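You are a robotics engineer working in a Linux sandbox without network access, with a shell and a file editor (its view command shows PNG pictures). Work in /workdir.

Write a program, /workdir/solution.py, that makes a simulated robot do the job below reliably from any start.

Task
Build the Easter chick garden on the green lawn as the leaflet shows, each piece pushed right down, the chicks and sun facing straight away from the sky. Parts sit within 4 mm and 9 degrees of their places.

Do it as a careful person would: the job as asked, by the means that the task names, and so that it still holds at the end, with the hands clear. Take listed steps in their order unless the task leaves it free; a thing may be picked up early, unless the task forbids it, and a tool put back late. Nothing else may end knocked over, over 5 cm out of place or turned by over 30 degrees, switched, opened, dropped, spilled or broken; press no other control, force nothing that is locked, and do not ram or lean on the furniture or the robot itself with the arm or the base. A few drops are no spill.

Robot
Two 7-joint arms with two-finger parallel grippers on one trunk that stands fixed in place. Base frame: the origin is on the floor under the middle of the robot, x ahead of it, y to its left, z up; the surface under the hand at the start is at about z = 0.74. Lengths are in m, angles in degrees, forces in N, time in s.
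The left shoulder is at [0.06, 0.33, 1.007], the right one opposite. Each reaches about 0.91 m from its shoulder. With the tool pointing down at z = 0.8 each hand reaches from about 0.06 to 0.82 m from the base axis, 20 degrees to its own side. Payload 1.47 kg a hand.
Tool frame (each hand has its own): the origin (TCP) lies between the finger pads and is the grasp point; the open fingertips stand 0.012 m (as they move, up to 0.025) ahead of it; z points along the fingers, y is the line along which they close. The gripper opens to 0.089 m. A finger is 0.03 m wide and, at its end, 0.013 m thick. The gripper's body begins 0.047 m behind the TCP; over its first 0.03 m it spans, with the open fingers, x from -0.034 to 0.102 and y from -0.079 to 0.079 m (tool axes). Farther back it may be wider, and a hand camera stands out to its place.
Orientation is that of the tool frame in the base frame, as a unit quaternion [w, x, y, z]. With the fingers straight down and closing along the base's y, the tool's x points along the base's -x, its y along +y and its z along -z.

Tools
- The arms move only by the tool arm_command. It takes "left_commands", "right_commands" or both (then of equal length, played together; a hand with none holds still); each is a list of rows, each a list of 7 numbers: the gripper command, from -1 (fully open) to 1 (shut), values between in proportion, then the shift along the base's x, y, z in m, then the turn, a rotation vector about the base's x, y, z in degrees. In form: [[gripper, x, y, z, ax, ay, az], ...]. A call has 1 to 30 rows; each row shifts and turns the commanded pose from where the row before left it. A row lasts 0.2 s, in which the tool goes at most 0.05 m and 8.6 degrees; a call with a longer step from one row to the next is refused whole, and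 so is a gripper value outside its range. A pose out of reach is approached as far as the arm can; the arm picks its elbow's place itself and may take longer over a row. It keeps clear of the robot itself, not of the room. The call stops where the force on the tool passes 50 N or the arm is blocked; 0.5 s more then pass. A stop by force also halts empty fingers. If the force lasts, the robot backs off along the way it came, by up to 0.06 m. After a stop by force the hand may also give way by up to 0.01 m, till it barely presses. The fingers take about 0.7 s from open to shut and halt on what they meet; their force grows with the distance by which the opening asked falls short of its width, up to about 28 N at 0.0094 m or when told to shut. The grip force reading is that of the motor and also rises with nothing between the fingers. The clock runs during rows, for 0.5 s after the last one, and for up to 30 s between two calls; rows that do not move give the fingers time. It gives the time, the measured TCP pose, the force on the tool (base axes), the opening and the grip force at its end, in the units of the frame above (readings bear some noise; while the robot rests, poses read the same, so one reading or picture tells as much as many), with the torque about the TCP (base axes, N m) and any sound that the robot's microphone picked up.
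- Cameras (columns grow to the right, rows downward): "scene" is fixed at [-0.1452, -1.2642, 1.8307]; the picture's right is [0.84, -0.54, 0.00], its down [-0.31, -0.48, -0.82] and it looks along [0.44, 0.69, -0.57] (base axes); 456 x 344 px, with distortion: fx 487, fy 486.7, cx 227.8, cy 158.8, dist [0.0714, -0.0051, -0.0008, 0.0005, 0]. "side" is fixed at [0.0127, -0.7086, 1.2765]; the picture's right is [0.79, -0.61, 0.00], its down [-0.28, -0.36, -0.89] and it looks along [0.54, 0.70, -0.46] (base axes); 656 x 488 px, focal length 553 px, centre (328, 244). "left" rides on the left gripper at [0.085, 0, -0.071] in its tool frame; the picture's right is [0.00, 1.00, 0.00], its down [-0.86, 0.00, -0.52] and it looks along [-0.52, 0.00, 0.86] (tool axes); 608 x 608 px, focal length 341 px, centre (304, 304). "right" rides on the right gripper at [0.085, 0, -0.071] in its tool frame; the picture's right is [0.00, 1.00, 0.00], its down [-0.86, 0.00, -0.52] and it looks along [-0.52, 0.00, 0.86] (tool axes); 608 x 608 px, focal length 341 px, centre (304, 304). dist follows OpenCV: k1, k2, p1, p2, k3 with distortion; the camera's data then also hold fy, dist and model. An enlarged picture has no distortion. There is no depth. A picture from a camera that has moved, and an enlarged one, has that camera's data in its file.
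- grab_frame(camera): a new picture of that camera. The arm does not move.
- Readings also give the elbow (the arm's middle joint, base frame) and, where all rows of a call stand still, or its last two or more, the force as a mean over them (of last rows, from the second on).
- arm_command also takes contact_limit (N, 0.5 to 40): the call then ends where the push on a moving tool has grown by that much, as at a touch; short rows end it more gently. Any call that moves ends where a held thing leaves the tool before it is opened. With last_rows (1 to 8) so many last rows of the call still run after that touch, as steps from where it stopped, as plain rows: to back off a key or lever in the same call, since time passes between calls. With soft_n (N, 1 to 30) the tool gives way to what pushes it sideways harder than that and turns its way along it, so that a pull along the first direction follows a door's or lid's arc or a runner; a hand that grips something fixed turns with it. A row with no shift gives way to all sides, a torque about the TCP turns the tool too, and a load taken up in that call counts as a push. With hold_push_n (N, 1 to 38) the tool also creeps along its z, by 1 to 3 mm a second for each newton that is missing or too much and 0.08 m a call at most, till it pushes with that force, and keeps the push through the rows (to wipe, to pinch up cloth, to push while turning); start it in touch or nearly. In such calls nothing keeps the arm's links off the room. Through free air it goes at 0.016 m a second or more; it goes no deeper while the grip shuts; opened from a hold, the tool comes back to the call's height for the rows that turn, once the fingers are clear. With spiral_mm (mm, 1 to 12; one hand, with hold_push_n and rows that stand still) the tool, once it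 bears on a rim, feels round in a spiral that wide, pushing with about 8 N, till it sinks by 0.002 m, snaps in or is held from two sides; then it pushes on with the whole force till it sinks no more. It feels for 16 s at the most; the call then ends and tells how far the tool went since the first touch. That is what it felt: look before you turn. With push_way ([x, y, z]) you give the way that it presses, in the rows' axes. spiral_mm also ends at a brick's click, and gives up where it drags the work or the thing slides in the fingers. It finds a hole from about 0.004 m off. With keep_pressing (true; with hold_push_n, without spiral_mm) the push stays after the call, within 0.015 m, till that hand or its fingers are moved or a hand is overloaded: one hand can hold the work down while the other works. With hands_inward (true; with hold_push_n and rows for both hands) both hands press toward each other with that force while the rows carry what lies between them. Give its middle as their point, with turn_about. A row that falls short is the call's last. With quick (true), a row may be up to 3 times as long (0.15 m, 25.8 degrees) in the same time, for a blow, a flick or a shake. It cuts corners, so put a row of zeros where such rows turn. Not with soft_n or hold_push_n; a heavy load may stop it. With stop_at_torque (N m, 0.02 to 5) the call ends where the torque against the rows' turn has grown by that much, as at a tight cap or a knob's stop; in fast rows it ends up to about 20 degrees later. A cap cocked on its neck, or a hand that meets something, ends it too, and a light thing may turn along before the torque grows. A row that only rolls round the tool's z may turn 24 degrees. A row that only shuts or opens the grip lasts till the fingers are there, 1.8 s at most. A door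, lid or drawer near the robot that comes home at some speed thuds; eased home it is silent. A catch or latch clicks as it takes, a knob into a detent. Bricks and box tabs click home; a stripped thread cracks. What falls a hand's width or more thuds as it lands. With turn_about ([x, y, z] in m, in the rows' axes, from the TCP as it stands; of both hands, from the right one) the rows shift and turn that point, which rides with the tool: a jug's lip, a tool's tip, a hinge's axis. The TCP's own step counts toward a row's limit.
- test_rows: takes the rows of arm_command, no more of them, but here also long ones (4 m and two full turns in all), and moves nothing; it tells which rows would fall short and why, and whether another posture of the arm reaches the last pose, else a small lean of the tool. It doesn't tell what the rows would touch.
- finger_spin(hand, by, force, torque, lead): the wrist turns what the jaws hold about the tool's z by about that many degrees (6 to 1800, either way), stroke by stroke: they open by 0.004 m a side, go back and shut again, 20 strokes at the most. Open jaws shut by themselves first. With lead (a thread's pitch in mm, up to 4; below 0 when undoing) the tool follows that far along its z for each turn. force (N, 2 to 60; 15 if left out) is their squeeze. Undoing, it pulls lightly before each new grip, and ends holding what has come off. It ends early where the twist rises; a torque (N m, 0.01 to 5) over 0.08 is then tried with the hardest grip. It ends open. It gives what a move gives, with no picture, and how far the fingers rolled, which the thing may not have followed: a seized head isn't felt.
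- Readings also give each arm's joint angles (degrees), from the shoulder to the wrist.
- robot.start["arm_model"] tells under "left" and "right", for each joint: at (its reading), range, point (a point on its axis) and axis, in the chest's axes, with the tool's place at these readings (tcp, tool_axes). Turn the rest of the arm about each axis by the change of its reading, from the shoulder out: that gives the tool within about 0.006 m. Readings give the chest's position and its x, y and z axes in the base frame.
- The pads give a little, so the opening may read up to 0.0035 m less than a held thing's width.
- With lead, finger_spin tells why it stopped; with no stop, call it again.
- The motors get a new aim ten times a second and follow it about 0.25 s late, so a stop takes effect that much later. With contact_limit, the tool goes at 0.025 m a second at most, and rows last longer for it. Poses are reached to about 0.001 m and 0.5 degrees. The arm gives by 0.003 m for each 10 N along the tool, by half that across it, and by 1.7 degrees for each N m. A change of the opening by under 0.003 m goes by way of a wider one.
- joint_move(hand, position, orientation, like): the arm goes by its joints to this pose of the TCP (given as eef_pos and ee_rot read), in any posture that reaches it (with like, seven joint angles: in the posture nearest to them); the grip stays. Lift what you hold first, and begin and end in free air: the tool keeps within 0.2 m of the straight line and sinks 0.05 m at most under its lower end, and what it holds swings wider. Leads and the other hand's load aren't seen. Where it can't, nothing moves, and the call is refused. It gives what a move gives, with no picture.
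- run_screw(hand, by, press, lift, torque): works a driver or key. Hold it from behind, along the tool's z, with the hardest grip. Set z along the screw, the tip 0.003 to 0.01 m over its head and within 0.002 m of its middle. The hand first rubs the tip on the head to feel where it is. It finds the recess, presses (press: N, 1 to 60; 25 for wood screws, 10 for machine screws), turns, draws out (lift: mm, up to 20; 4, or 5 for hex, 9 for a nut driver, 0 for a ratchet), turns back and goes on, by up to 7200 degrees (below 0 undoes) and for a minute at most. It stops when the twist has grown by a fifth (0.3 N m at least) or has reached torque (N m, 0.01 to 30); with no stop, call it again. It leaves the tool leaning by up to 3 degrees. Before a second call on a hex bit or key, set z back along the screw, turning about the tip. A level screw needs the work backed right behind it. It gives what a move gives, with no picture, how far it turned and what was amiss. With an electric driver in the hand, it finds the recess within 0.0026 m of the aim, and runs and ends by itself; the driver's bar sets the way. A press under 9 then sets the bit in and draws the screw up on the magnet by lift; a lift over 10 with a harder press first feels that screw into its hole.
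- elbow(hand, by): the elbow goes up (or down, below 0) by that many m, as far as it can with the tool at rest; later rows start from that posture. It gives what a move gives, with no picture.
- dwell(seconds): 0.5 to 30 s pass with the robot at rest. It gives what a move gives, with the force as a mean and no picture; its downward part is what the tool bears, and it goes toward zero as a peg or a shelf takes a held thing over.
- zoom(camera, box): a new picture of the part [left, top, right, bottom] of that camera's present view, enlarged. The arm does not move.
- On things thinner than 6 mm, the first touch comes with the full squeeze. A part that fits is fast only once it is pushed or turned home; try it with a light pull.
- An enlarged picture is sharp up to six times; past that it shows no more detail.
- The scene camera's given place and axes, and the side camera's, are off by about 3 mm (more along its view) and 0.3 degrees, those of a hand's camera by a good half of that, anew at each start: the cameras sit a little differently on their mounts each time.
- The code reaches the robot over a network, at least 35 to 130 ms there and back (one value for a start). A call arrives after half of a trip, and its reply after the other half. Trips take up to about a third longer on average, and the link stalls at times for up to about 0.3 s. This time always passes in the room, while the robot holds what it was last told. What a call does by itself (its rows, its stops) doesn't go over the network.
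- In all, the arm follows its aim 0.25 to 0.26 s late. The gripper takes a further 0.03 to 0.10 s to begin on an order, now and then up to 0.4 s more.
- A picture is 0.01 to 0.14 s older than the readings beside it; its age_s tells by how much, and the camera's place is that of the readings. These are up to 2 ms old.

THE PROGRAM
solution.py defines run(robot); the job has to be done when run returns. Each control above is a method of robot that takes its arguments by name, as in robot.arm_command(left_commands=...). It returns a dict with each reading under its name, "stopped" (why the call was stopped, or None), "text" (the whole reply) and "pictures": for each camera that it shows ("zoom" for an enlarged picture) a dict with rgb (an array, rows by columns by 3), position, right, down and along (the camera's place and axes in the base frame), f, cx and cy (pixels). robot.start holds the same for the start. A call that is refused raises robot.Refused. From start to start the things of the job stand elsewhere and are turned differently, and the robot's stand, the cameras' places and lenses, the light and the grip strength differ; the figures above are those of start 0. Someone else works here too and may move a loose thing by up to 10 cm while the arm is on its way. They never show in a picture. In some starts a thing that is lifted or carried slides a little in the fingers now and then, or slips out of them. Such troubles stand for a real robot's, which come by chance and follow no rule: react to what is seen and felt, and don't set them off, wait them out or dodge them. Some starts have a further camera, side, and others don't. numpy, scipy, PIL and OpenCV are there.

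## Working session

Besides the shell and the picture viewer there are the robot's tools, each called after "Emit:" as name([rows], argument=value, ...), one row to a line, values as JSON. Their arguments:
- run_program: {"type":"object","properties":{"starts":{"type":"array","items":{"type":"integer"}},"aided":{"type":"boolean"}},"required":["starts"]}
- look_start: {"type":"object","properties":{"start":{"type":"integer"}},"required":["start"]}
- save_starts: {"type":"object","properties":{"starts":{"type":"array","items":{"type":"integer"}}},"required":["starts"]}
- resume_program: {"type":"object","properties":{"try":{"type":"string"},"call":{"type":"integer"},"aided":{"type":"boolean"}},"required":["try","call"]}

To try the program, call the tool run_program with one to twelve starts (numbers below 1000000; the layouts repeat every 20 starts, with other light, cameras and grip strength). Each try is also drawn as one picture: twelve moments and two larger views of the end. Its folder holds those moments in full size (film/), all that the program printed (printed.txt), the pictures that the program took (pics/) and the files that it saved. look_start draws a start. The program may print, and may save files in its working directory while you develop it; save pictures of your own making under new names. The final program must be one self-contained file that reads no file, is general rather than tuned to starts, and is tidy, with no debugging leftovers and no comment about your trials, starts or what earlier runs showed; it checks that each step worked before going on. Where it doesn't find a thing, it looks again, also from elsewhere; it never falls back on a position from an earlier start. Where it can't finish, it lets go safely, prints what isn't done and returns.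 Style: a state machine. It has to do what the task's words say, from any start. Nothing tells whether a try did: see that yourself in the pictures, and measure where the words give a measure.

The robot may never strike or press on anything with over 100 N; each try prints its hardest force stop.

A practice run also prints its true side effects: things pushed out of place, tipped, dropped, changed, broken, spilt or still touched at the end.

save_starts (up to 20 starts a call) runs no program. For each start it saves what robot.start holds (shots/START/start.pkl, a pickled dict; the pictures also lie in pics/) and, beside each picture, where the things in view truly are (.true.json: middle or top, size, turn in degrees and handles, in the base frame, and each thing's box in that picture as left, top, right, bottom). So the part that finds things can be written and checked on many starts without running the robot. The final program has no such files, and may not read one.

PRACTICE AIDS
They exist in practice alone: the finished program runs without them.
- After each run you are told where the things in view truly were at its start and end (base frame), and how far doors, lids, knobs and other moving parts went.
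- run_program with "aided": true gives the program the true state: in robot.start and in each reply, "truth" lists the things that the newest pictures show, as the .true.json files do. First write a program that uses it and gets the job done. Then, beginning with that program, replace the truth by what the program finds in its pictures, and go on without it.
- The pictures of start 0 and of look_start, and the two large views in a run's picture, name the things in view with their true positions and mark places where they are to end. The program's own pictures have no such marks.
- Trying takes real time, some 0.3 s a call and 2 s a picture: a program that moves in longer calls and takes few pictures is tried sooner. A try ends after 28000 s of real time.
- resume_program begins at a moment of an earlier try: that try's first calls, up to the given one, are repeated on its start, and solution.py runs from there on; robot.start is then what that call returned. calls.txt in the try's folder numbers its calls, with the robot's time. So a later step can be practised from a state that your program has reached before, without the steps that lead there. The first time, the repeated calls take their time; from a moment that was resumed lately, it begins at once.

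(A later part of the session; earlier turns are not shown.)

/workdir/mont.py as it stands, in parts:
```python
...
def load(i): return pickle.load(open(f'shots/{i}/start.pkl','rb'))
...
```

View /workdir/v/m_side0.png

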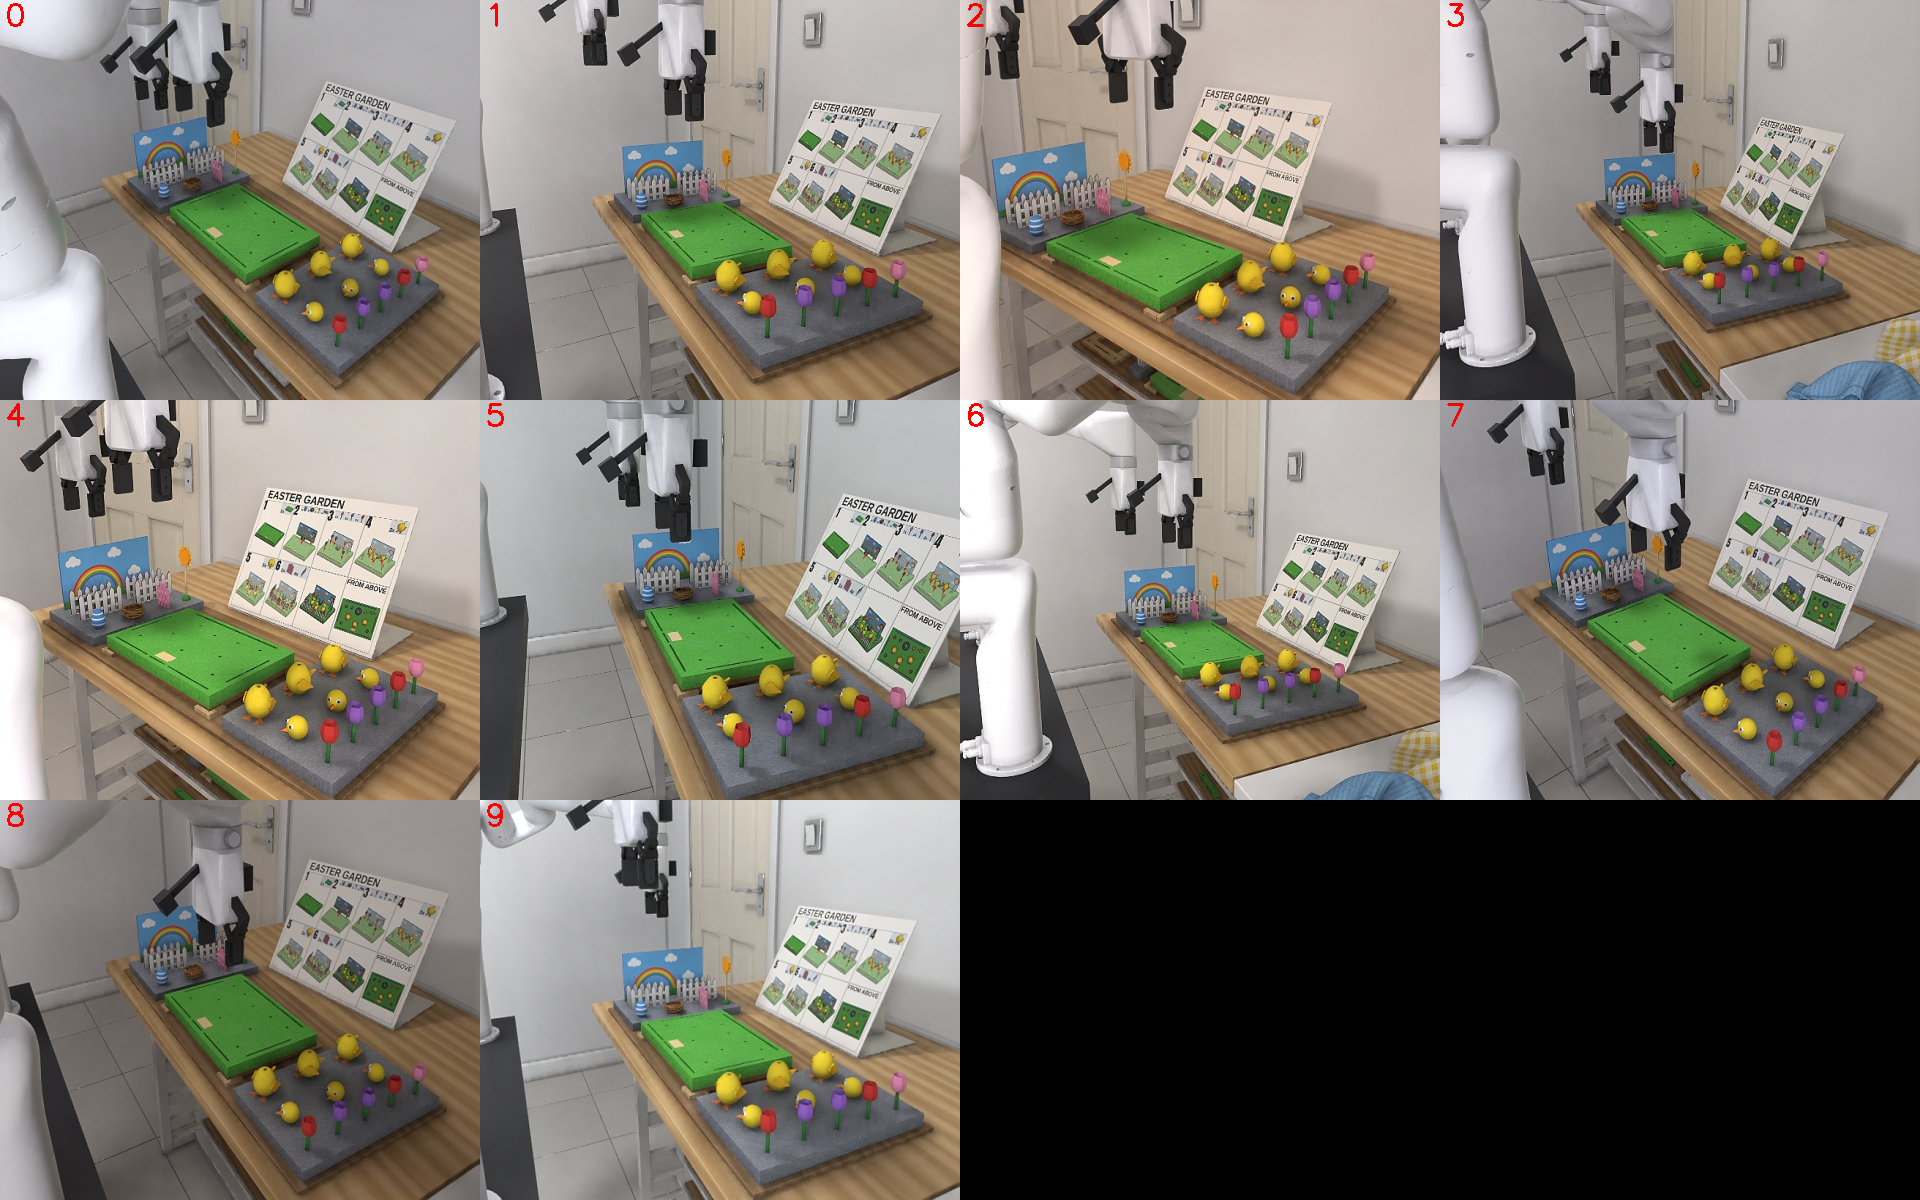

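View /workdir/v/m_side1.png

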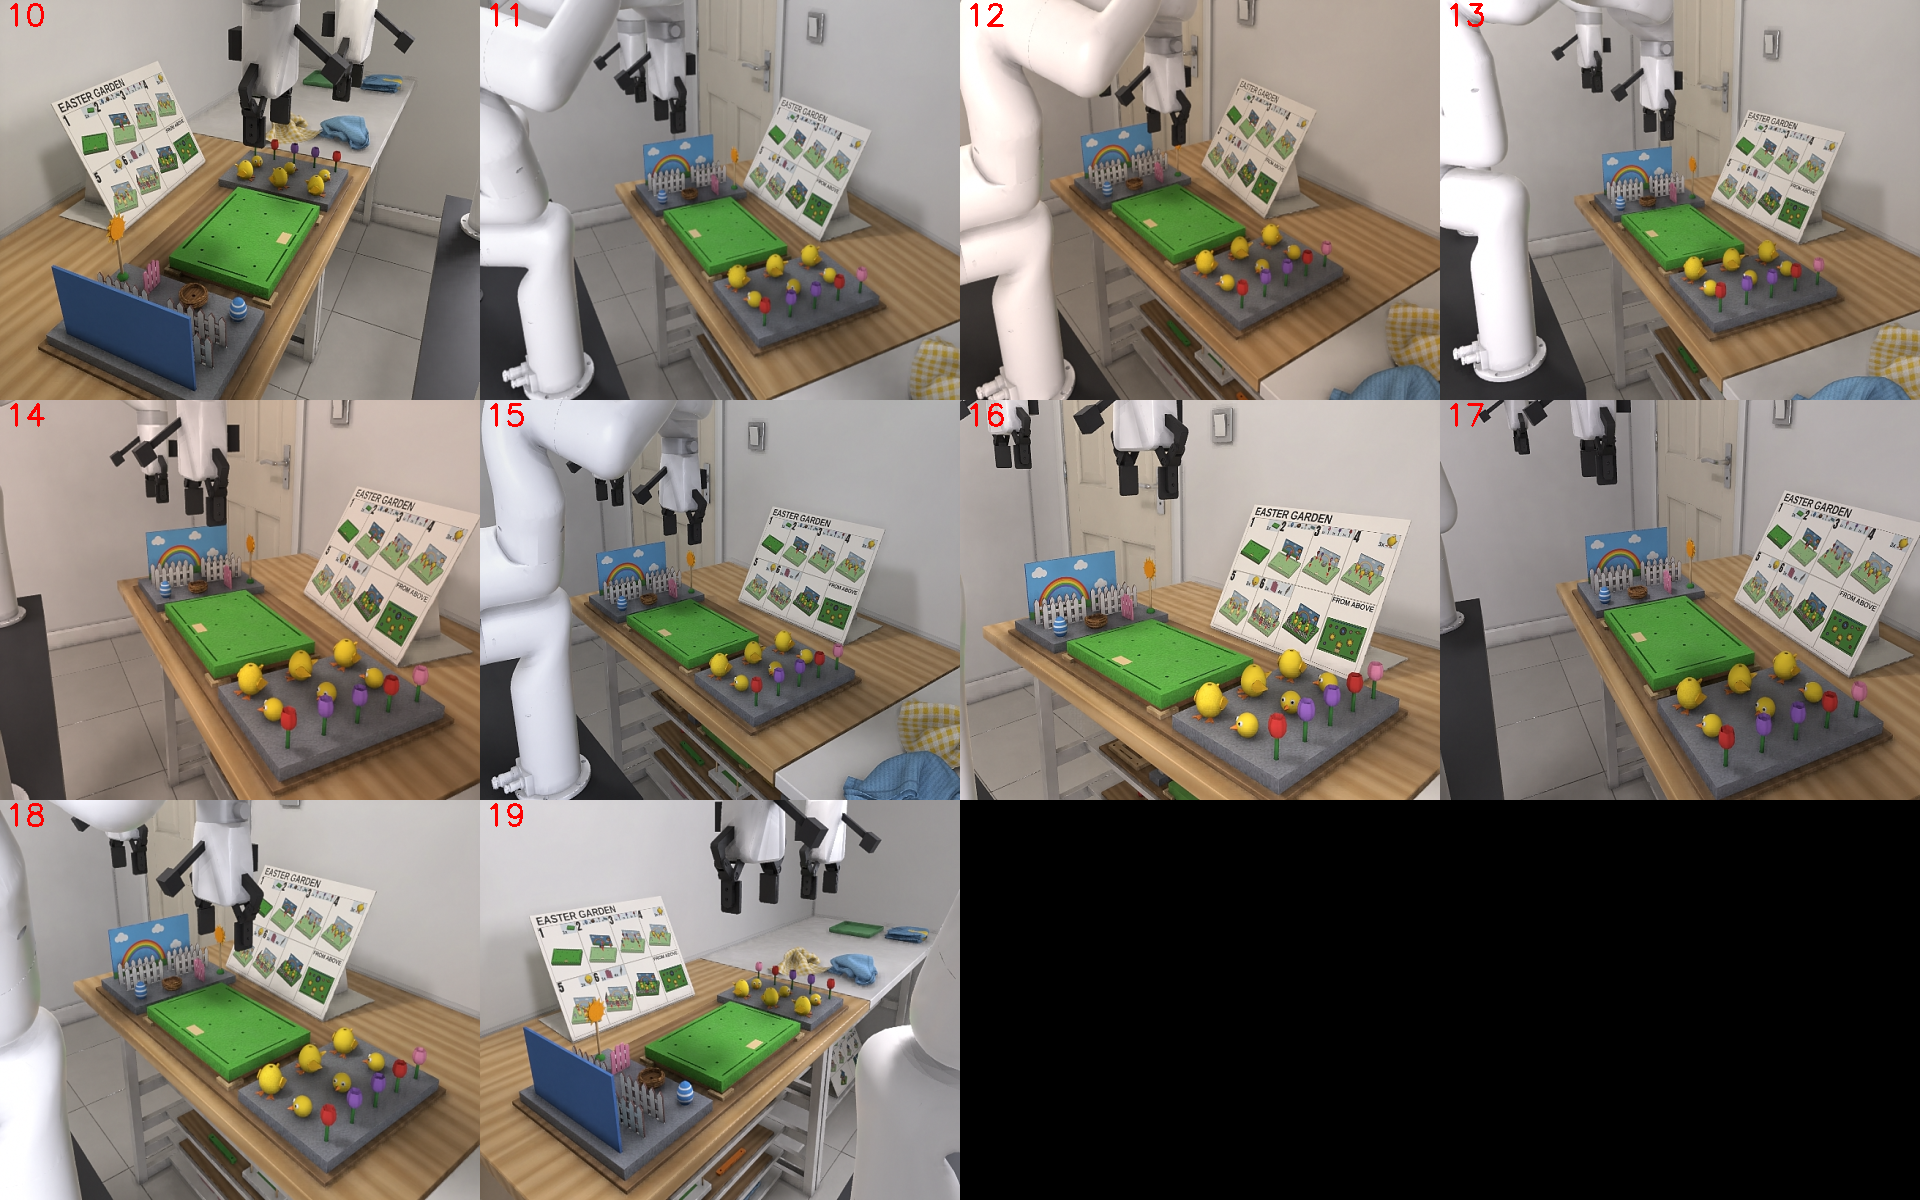

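```bash
cd /workdir; python3 -c "
import pickle,json,numpy as np
A=[]
for i in range(20):
    t=json.load(open(f'shots/{i}/pics/000_scene.true.json'))['things']
    A.append([x['centre']+[x['yaw']] for x in t])
    if i==0: N=[x['name'] for x in t]
    else: assert N==[x['name'] for x in t]
A=np.array(A)
for n,a,b in zip(N,A.min(0),A.max(0)): print(n,a,b)
"
cat > solution.py <<'EOF'
import numpy as np
from scipy.spatial.transform import Rotation as R

def run(robot):
    s = robot.start
    print(s.get('truth'))
    r = robot.zoom(camera='side', box=[380, 90, 630, 300])
    print(r['text'])
    r = robot.zoom(camera='right', box=[200, 410, 470, 580])
    r = robot.zoom(camera='right', box=[255, 200, 555, 420])
    r = robot.zoom(camera='right', box=[50, 220, 260, 430])
    r = robot.zoom(camera='left', box=[295, 190, 595, 500])
EOF
```

```text
sky backdrop [0.58  0.367 0.822 0.   ] [0.58  0.367 0.822 0.   ]
foam sun [  0.71    0.215   0.825 -90.   ] [  0.71    0.215   0.825 -90.   ]
picket panel [0.655 0.321 0.787 0.   ] [0.655 0.321 0.787 0.   ]
picket panel [0.505 0.321 0.787 0.   ] [0.505 0.321 0.787 0.   ]
picket panel [0.655 0.276 0.787 0.   ] [0.655 0.276 0.787 0.   ]
picket panel [0.505 0.276 0.787 0.   ] [0.505 0.276 0.787 0.   ]
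card wicket [  0.639   0.215   0.787 -90.   ] [  0.639   0.215   0.787 -90.   ]
raffia nest [  0.55    0.212   0.772 -90.   ] [  0.55    0.212   0.772 -90.   ]
striped egg [  0.46    0.212   0.783 -90.   ] [  0.46    0.212   0.783 -90.   ]
foam tulip [  0.456  -0.405   0.787 -90.   ] [  0.456  -0.405   0.787 -90.   ]
foam tulip [  0.58   -0.405   0.787 -90.   ] [  0.58   -0.405   0.787 -90.   ]
foam tulip [  0.704  -0.405   0.787 -90.   ] [  0.704  -0.405   0.787 -90.   ]
foam tulip [  0.518  -0.405   0.787 -90.   ] [  0.518  -0.405   0.787 -90.   ]
foam tulip [  0.642  -0.405   0.787 -90.   ] [  0.642  -0.405   0.787 -90.   ]
chick body [  0.471  -0.262   0.783 -70.   ] [  0.471  -0.261   0.783 -70.   ]
chick head [   0.466   -0.338    0.776 -120.   ] [   0.466   -0.337    0.776 -120.   ]
```

Emit:
run_program(starts=[0], aided=true)

```text
start 0: the program ran to its end; ended at 1 s after 5 calls; force stops 0; side effects: none; picture: runs/002_start0/film.png
truly, at the start (base frame, m): sky backdrop middle [0.58, 0.367, 0.822], turned 0.0 degrees; foam sun middle [0.71, 0.215, 0.825], turned -90.0 degrees; picket panel middle [0.655, 0.321, 0.787], turned 0.0 degrees; picket panel middle [0.505, 0.321, 0.787], turned 0.0 degrees; picket panel middle [0.655, 0.276, 0.787], turned 0.0 degrees; picket panel middle [0.505, 0.276, 0.787], turned 0.0 degrees; card wicket middle [0.639, 0.215, 0.787], turned -90.0 degrees; raffia nest middle [0.55, 0.212, 0.772], turned -90.0 degrees; striped egg middle [0.46, 0.212, 0.783], turned -90.0 degrees; foam tulip middle [0.456, -0.405, 0.787], turned -90.0 degrees; foam tulip middle [0.58, -0.405, 0.787], turned -90.0 degrees; foam tulip middle [0.704, -0.405, 0.787], turned -90.0 degrees; foam tulip middle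 [0.518, -0.405, 0.787], turned -90.0 degrees; foam tulip middle [0.642, -0.405, 0.787], turned -90.0 degrees; chick body middle [0.471, -0.261, 0.783], turned -70.0 degrees; chick head middle [0.466, -0.337, 0.776], turned -120.0 degrees
truly, at the end (base frame, m): sky backdrop middle [0.58, 0.367, 0.822], turned 0.0 degrees; foam sun middle [0.71, 0.215, 0.825], turned -90.0 degrees; picket panel middle [0.655, 0.321, 0.787], turned 0.0 degrees; picket panel middle [0.505, 0.321, 0.787], turned 0.0 degrees; picket panel middle [0.655, 0.276, 0.787], turned 0.0 degrees; picket panel middle [0.505, 0.276, 0.787], turned 0.0 degrees; card wicket middle [0.639, 0.215, 0.787], turned -90.0 degrees; raffia nest middle [0.55, 0.212, 0.772], turned -90.0 degrees; striped egg middle [0.46, 0.212, 0.783], turned -90.0 degrees; foam tulip middle [0.456, -0.405, 0.787], turned -90.0 degrees; foam tulip middle [0.58, -0.405, 0.787], turned -90.0 degrees; foam tulip middle [0.704, -0.405, 0.787], turned -90.0 degrees; foam tulip middle [0.518, -0.405, 0.787], turned -90.0 degrees; foam tulip middle [0.642, -0.405, 0.787], turned -90.0 degrees; chick body middle [0.471, -0.261, 0.783], turned -70.0 degrees; chick head middle [0.466, -0.337, 0.776], turned -120.0 degrees
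[{'name': 'sky backdrop', 'centre': [0.58, 0.367, 0.822], 'size': [0.25, 0.005, 0.14], 'yaw': 0.0, 'tilt': 1, 'foot_top_z': [0.752, 0.892]}, {'name': 'foam sun', 'centre': [0.71, 0.215, 0.825], 'size': [0.056, 0.022, 0.142], 'yaw': -90.0, 'tilt': 0, 'foot_top_z': [0.754, 0.896]}, {'name': 'picket panel', 'centre': [0.655, 0.321, 0.787], 'size': [0.11, 0.003, 0.071], 'yaw': 0.0, 'tilt': 2, 'foot_top_z': [0.752, 0.823]}, {'name': 'picket panel', 'centre': [0.505, 0.321, 0.787], 'size': [0.11, 0.003, 0.071], 'yaw': 0.0, 'tilt': 2, 'foot_top_z': [0.752, 0.823]}, {'name': 'picket panel', 'centre': [0.655, 0.276, 0.787], 'size': [0.11, 0.003, 0.071], 'yaw': 0.0, 'tilt': 2, 'foot_top_z': [0.752, 0.823]}, {'name': 'picket panel', 'centre': [0.505, 0.276, 0.787], 'size': [0.11, 0.003, 0.071], 'yaw': 0.0, 'tilt': 2, 'foot_top_z': [0.752, 0.823]}, {'name': 'card wicket', 'centre': [0.639, 0.215, 0.787], 'size': [0.046, 0.003, 0.07], 'yaw': -90.0, 'tilt': 2, 'foot_top_z': [0.752, 0.822]}, {'name': 'raffia nest', 'centre': [0.55, 0.212, 0.772], 'size': [0.053, 0.05, 0.036], 'yaw': -90.0, 'tilt': 0, 'foot_top_z': [0.754, 0.79]}, {'name': 'striped egg', 'centre': [0.46, 0.212, 0.783], 'size': [0.03, 0.03, 0.05], 'yaw': -90.0, 'tilt': 0, 'foot_top_z': [0.758, 0.808]}, {'name': 'foam tulip', 'centre': [0.456, -0.405, 0.787], 'size': [0.022, 0.022, 0.07], 'yaw': -90.0, 'tilt': 0, 'foot_top_z': [0.752, 0.822]}, {'name': 'foam tulip', 'centre': [0.58, -0.405, 0.787], 'size': [0.022, 0.022, 0.07], 'yaw': -90.0, 'tilt': 0, 'foot_top_z': [0.752, 0.822]}, {'name': 'foam tulip', 'centre': [0.704, -0.405, 0.787], 'size': [0.022, 0.022, 0.07], 'yaw': -90.0, 'tilt': 0, 'foot_top_z': [0.752, 0.822]}, {'name': 'foam tulip', 'centre': [0.518, -0.405, 0.787], 'size': [0.022, 0.022, 0.07], 'yaw': -90.0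, 'tilt': 0, 'foot_top_z': [0.752, 0.822]}, {'name': 'foam tulip', 'centre': [0.642, -0.405, 0.787], 'size': [0.022, 0.022, 0.07], 'yaw': -90.0, 'tilt': 0, 'foot_top_z': [0.752, 0.822]}, {'name': 'chick body', 'centre': [0.471, -0.261, 0.783], 'size': [0.046, 0.057, 0.058], 'yaw': -70.0, 'tilt': 0, 'foot_top_z': [0.754, 0.812]}, {'name': 'chick head', 'centre': [0.466, -0.337, 0.776], 'size': [0.031, 0.041, 0.042], 'yaw': -120.0, 'tilt': 0, 'foot_top_z': [0.755, 0.797]}]
2.32 times; it has an f, cx and cy of its own
```

```bash
cd /workdir; ls -R runs | head -60; cat runs/002_start0/calls.txt
```

```text
runs:
002_start0

runs/002_start0:
calls.txt
film
film.png
pics
printed.txt
solution.py

runs/002_start0/film:
00_0s.png
01_0s.png
02_0s.png
03_0s.png
04_0s.png
05_0s.png
06_1s.png
07_1s.png
08_1s.png
09_1s.png
10_1s.png
11_1s.png

runs/002_start0/pics:
000_left.json
000_left.png
000_right.json
000_right.png
000_scene.json
000_scene.png
000_side.json
000_side.png
001_zoom.json
001_zoom.png
002_zoom.json
002_zoom.png
003_zoom.json
003_zoom.png
004_zoom.json
004_zoom.png
005_zoom.json
005_zoom.png
1 0.2 s zoom
2 0.3 s zoom
3 0.4 s zoom
4 0.5 s zoom
5 0.6 s zoom
```

View /workdir/runs/002_start0/film.png

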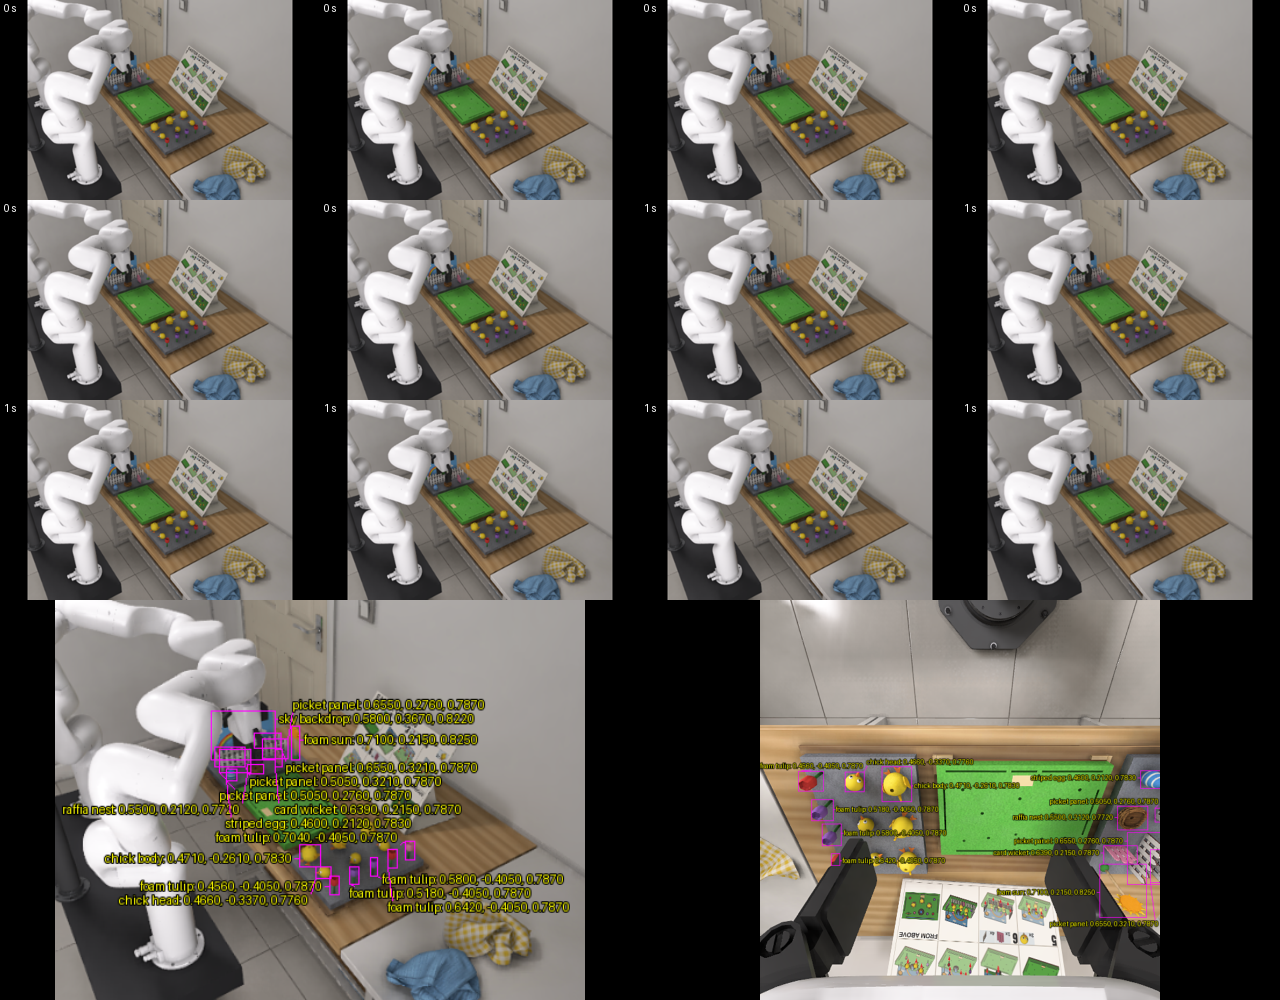

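View /workdir/runs/002_start0/pics/001_zoom.png

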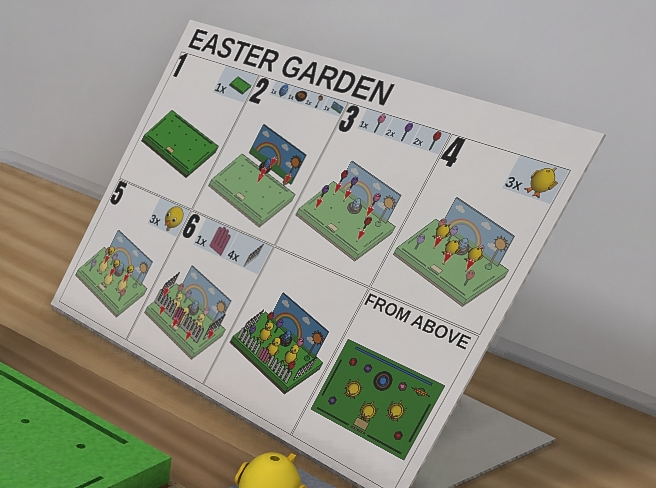

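View /workdir/runs/002_start0/pics/003_zoom.png

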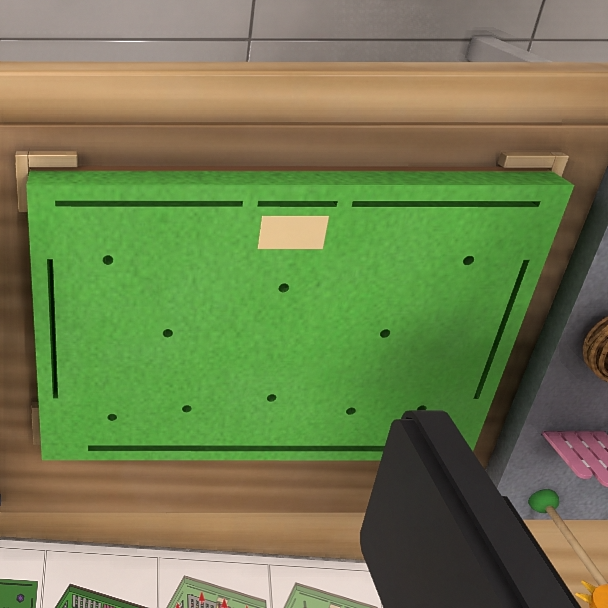

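View /workdir/runs/002_start0/pics/004_zoom.png

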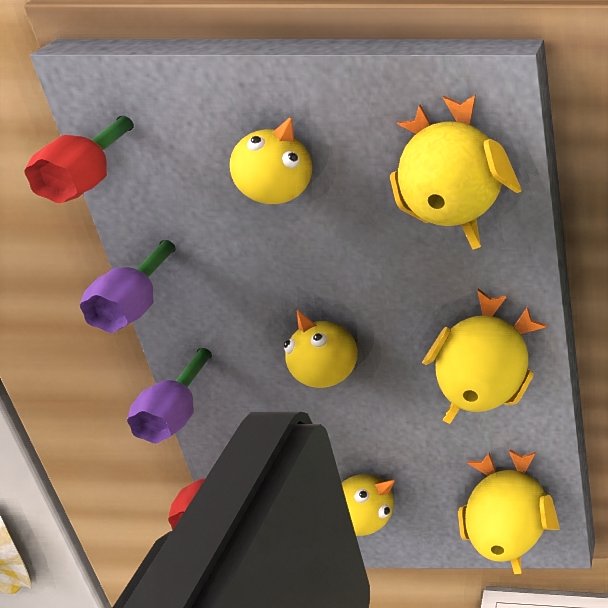

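View /workdir/runs/002_start0/pics/005_zoom.png

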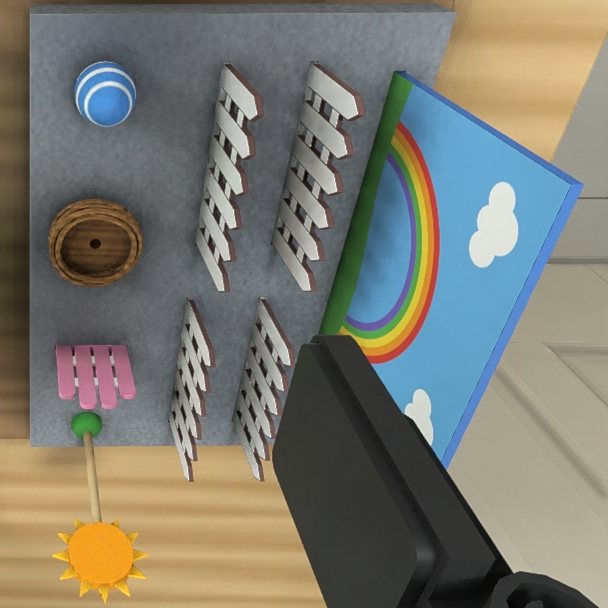

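```bash
cd /workdir; cat > lib0.py <<'EOF'
import numpy as np, pickle
from scipy.spatial.transform import Rotation as Rot
DOWN = Rot.from_quat([0, 1, 0, 0])
def q2r(q): return Rot.from_quat([q[1], q[2], q[3], q[0]])
def down(yaw=0, pitch=0, roll=0):
    return Rot.from_euler('z', yaw, degrees=True) * Rot.from_euler('x', roll, degrees=True) * Rot.from_euler('y', -pitch, degrees=True) * DOWN
class Bot:
    def __init__(s, robot):
        s.r = robot; s.last = robot.start; s.g = {'left': -1, 'right': -1}; s.n = 0
    def pos(s, h): return np.array(s.last[h + '_eef_pos'])
    def rot(s, h): return q2r(s.last[h + '_ee_rot'])
    def cmd(s, h, rows, **k):
        s.last = s.r.arm_command(**{h + '_commands': [[float(x) for x in r] for r in rows]}, **k)
        return s.last
    def move(s, h, p, R=None, g=None, step=0.04, astep=8, **k):
        if g is not None: s.g[h] = g
        d = np.array(p) - s.pos(h)
        rv = np.zeros(3) if R is None else (R * s.rot(h).inv()).as_rotvec(degrees=True)
        n = int(max(1, np.ceil(np.linalg.norm(d) / step), np.ceil(np.linalg.norm(rv) / astep)))
        rows = [[s.g[h], *(d / n), *(rv / n)]] * n
        for i in range(0, n, 30):
            r = s.cmd(h, rows[i:i + 30], **k)
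            if r['stopped']: break
        print('move', h, np.round(p, 4), 'err mm', np.round((s.pos(h) - p) * 1000, 1), 'aerr', None if R is None else np.round((R.inv()*s.rot(h)).as_rotvec(degrees=True),2), r['stopped'], r[h+'_joint angles'], r[h+'_ft_force'], r['clock'], list(r['pictures']))
        return r
EOF
cat lib0.py > solution.py; cat >> solution.py <<'EOF'
def run(robot):
    b = Bot(robot)
    b.move('left', [0.40, 0.35, 1.08], down())
    r = b.move('right', [0.65, -0.1, 1.05], down(0, 45))
    print(r['text'])
    r = robot.grab_frame(camera='right')
    print(r['text'], r.keys())
    for y in (60, 170):
        for x in (90, 190, 290, 390):
            robot.zoom(camera='right', box=[x, y, x + 140, y + 140])
    robot.zoom(camera='right', box=[70, 30, 540, 400])
EOF
```

```text
(no output)
```

Emit:
run_program(starts=[4])

```text
start 4: the program ran to its end; ended at 5 s after 12 calls; force stops 0; side effects: none; picture: runs/003_start4/film.png
truly, at the start (base frame, m): sky backdrop middle [0.58, 0.367, 0.822], turned 0.0 degrees; foam sun middle [0.71, 0.215, 0.825], turned -90.0 degrees; picket panel middle [0.655, 0.321, 0.787], turned 0.0 degrees; picket panel middle [0.505, 0.321, 0.787], turned 0.0 degrees; picket panel middle [0.655, 0.276, 0.787], turned 0.0 degrees; picket panel middle [0.505, 0.276, 0.787], turned 0.0 degrees; card wicket middle [0.639, 0.215, 0.787], turned -90.0 degrees; raffia nest middle [0.55, 0.212, 0.772], turned -90.0 degrees; striped egg middle [0.46, 0.212, 0.783], turned -90.0 degrees; foam tulip middle [0.456, -0.405, 0.787], turned -90.0 degrees; foam tulip middle [0.58, -0.405, 0.787], turned -90.0 degrees; foam tulip middle [0.704, -0.405, 0.787], turned -90.0 degrees; foam tulip middle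 [0.518, -0.405, 0.787], turned -90.0 degrees; foam tulip middle [0.642, -0.405, 0.787], turned -90.0 degrees; chick body middle [0.471, -0.261, 0.783], turned -70.0 degrees; chick head middle [0.466, -0.337, 0.776], turned -120.0 degrees
truly, at the end (base frame, m): sky backdrop middle [0.58, 0.367, 0.822], turned 0.0 degrees; foam sun middle [0.71, 0.215, 0.825], turned -90.0 degrees; picket panel middle [0.655, 0.321, 0.787], turned 0.0 degrees; picket panel middle [0.505, 0.321, 0.787], turned 0.0 degrees; picket panel middle [0.655, 0.276, 0.787], turned 0.0 degrees; picket panel middle [0.505, 0.276, 0.787], turned 0.0 degrees; card wicket middle [0.639, 0.215, 0.787], turned -90.0 degrees; raffia nest middle [0.55, 0.212, 0.772], turned -90.0 degrees; striped egg middle [0.46, 0.212, 0.783], turned -90.0 degrees; foam tulip middle [0.456, -0.405, 0.787], turned -90.0 degrees; foam tulip middle [0.58, -0.405, 0.787], turned -90.0 degrees; foam tulip middle [0.704, -0.405, 0.787], turned -90.0 degrees; foam tulip middle [0.518, -0.405, 0.787], turned -90.0 degrees; foam tulip middle [0.642, -0.405, 0.787], turned -90.0 degrees; chick body middle [0.471, -0.261, 0.783], turned -70.0 degrees; chick head middle [0.466, -0.337, 0.776], turned -120.0 degrees
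move left [0.4  0.35 1.08] err mm [-0.2  0.5  0.1] aerr [ 0.11 -0.11  0.  ] None [30.3, -30.5, -25.2, 123.5, -12.4, 84.5, -170.6] [0.7, -0.1, 0.3] 1.6 []
move right [ 0.65 -0.1   1.05] err mm [-0.5  0.4  0.5] aerr [-0.19  0.08 -0.17] None [37.8, 6.2, -15.0, 113.2, -39.3, 23.5, -125.5] [1.0, -0.3, 0.3] 3.6 []
clock: 3.6
left_eef_pos: [0.4002, 0.3501, 1.0798]
left_ee_rot: [0.0, 0.0, 1.0, 0.0]
left_ft_force: [0.3, -0.1, -0.4]
left_torque: [0.02, -0.02, -0.01]
left_finger_gap: 0.089
left_grip_force: 0.0
left_joint angles: [30.3, -30.3, -25.2, 123.5, -12.5, 84.5, -170.5]
left_elbow: [-0.0204, 0.406, 1.2828]
right_eef_pos: [0.6495, -0.0996, 1.0505]
right_ee_rot: [0.382, -0.002, 0.924, 0.001]
right_ft_force: [1.0, -0.3, 0.3]
right_torque: [0.01, 0.03, -0.01]
right_finger_gap: 0.0888
right_grip_force: 0.2
right_joint angles: [37.8, 6.2, -15.0, 113.2, -39.3, 23.5, -125.5]
right_elbow: [0.1334, -0.2886, 1.2937]
right joints allow a turn about the tool's z of: [360.0, -50.0]
chest position: [0.0001, -0.0001, 1.0071]
chest axes: [[1.0, 0.0, 0.0001], [0.0, 1.0, 0.0001], [-0.0001, -0.0001, 1.0]]
taken dict_keys(['stopped', 'text', 'taken', 'pictures'])
```

```bash
cd /workdir; ls runs/003_start4/pics; python3 -c "
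import cv2,glob,numpy as np
fs=sorted(glob.glob('runs/003_start4/pics/*zoom.png'))
ims=[cv2.imread(f)[::-1,::-1] for f in fs]
cv2.imwrite('v/a.png',ims[-1])
cv2.imwrite('v/b.png',np.vstack([np.hstack(ims[4:8][::-1]),np.hstack(ims[0:4][::-1])]))
"
```

```text
000_left.json
000_left.png
000_right.json
000_right.png
000_scene.json
000_scene.png
000_side.json
000_side.png
003_right.json
003_right.png
004_zoom.json
004_zoom.png
005_zoom.json
005_zoom.png
006_zoom.json
006_zoom.png
007_zoom.json
007_zoom.png
008_zoom.json
008_zoom.png
009_zoom.json
009_zoom.png
010_zoom.json
010_zoom.png
011_zoom.json
011_zoom.png
012_zoom.json
012_zoom.png
```

View /workdir/v/a.png

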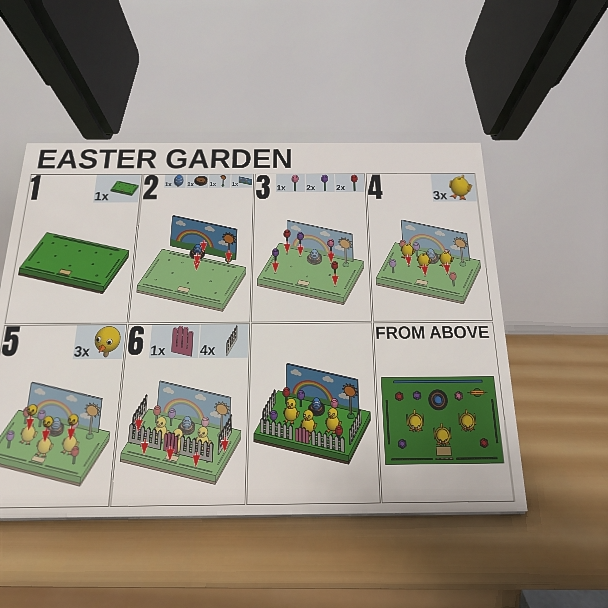

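View /workdir/v/b.png

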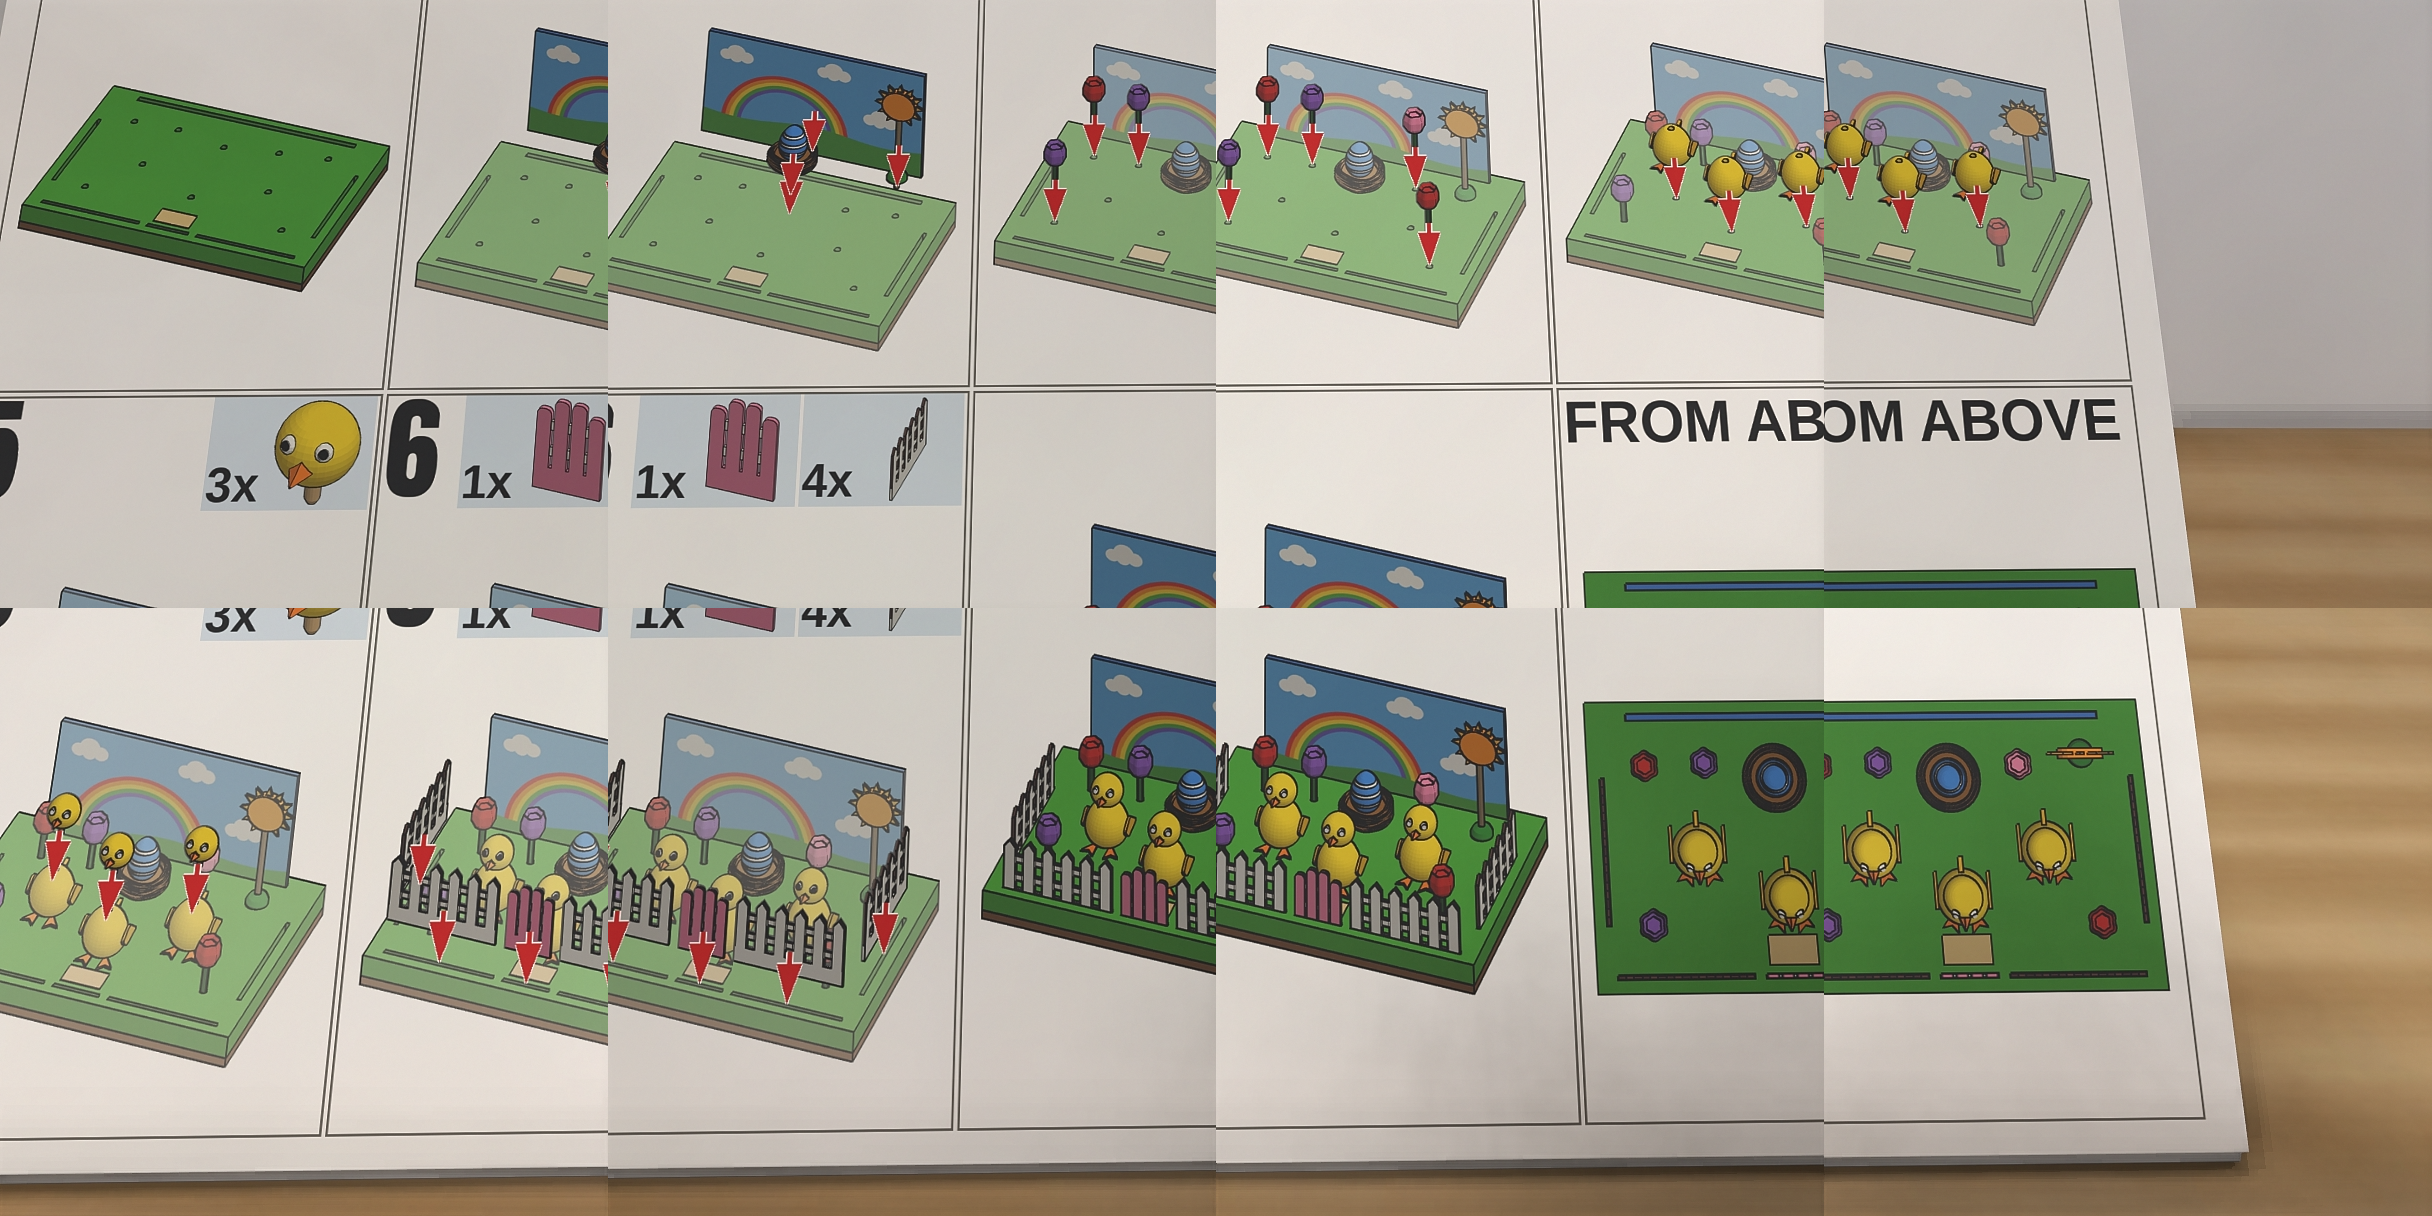

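```bash
cd /workdir; cat >> lib0.py <<'EOF'
CAM = np.array([0.085, 0, -0.071])
def project(p, X):
    d = np.atleast_2d(X) - p['position']
    z = d @ p['along']
    return np.stack([p['cx'] + p['f'] * (d @ p['right']) / z, p['cy'] + p['f'] * (d @ p['down']) / z], 1)
def campose(b, h, cam, R):
    return b.move(h, np.array(cam) - R.apply(CAM), R)
def zoom_at(b, h, pic, X, half):
    u = project(pic, X)[0]
    s = min(300, max(52, half * pic['f'] / np.linalg.norm(np.array(X) - pic['position'])))
    u = np.clip(u, s, 608 - s)
    return b.r.zoom(camera=h, box=[int(u[0] - s), int(u[1] - s), int(u[0] - s) + int(2 * s), int(u[1] - s) + int(2 * s)])['pictures']['zoom']
def grab(b, h):
    return b.r.grab_frame(camera=h)['pictures'][h]
EOF
cat lib0.py > solution.py; cat >> solution.py <<'EOF'
def run(robot):
    b = Bot(robot)
    b.move('left', [0.40, 0.35, 1.08], down())
    log = []
    def shot(h, tag, targets=()):
        r = robot.dwell(seconds=0.5)
        p = grab(b, h)
        log.append((tag, h, {k: v for k, v in r.items() if k != 'pictures'}, p, [zoom_at(b, h, p, X, s) for X, s in targets]))
    quad = [((0.58 + dx, -0.02 + dy, 0.77), 0.085) for dx in (-0.05, 0.05) for dy in (-0.075, 0.075)]
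    for yaw in (0, -90, -180):
        R = down(yaw)
        c = np.array([0.58, -0.02, 1.06]) + Rot.from_euler('z', yaw, degrees=True).apply([-0.06, 0, 0])
        campose(b, 'right', c, R)
        shot('right', f'lawn{yaw}', quad)
    b.move('right', [0.55, -0.3, 1.0], down(-90))
    R = down(0)
    campose(b, 'right', [0.48, -0.33, 1.03], R)
    T = [((x, -0.261, 0.79), 0.045) for x in (0.471, 0.58, 0.69)] + [((x, -0.337, 0.78), 0.035) for x in (0.466, 0.58, 0.69)] + [((0.456, -0.405, 0.80), 0.04)]
    shot('right', 'rtray', T)
    campose(b, 'right', [0.25, -0.33, 0.90], down(0, 30))
    shot('right', 'rtray_low', [T[0], T[3], T[6]])
    b.move('right', [0.40, -0.3, 1.05], down(0))
    campose(b, 'left', [0.48, 0.25, 1.07], down(0))
    T = [((0.46, 0.212, 0.79), 0.035), ((0.55, 0.212, 0.78), 0.04), ((0.639, 0.215, 0.79), 0.05), ((0.71, 0.215, 0.83), 0.08), ((0.505, 0.276, 0.79), 0.07)]
    shot('left', 'ltray', T)
    campose(b, 'left', [0.25, 0.2, 0.90], down(0, 30))
    shot('left', 'ltray_low', T)
    b.move('left', [0.45, 0.1, 1.05], down(45))
    campose(b, 'left', [0.58, -0.02, 0.95], down(90, 30))
    shot('left', 'ltray_side', T + [((0.58, 0.367, 0.82), 0.14)])
    b.move('left', [0.6, 0.15, 1.05], down(120))
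    campose(b, 'left', [0.80, 0.215, 1.1], down(180, 0))
    shot('left', 'ltray_back', T)
    pickle.dump(log, open('survey.pkl', 'wb'))
EOF
```

```text
(no output)
```

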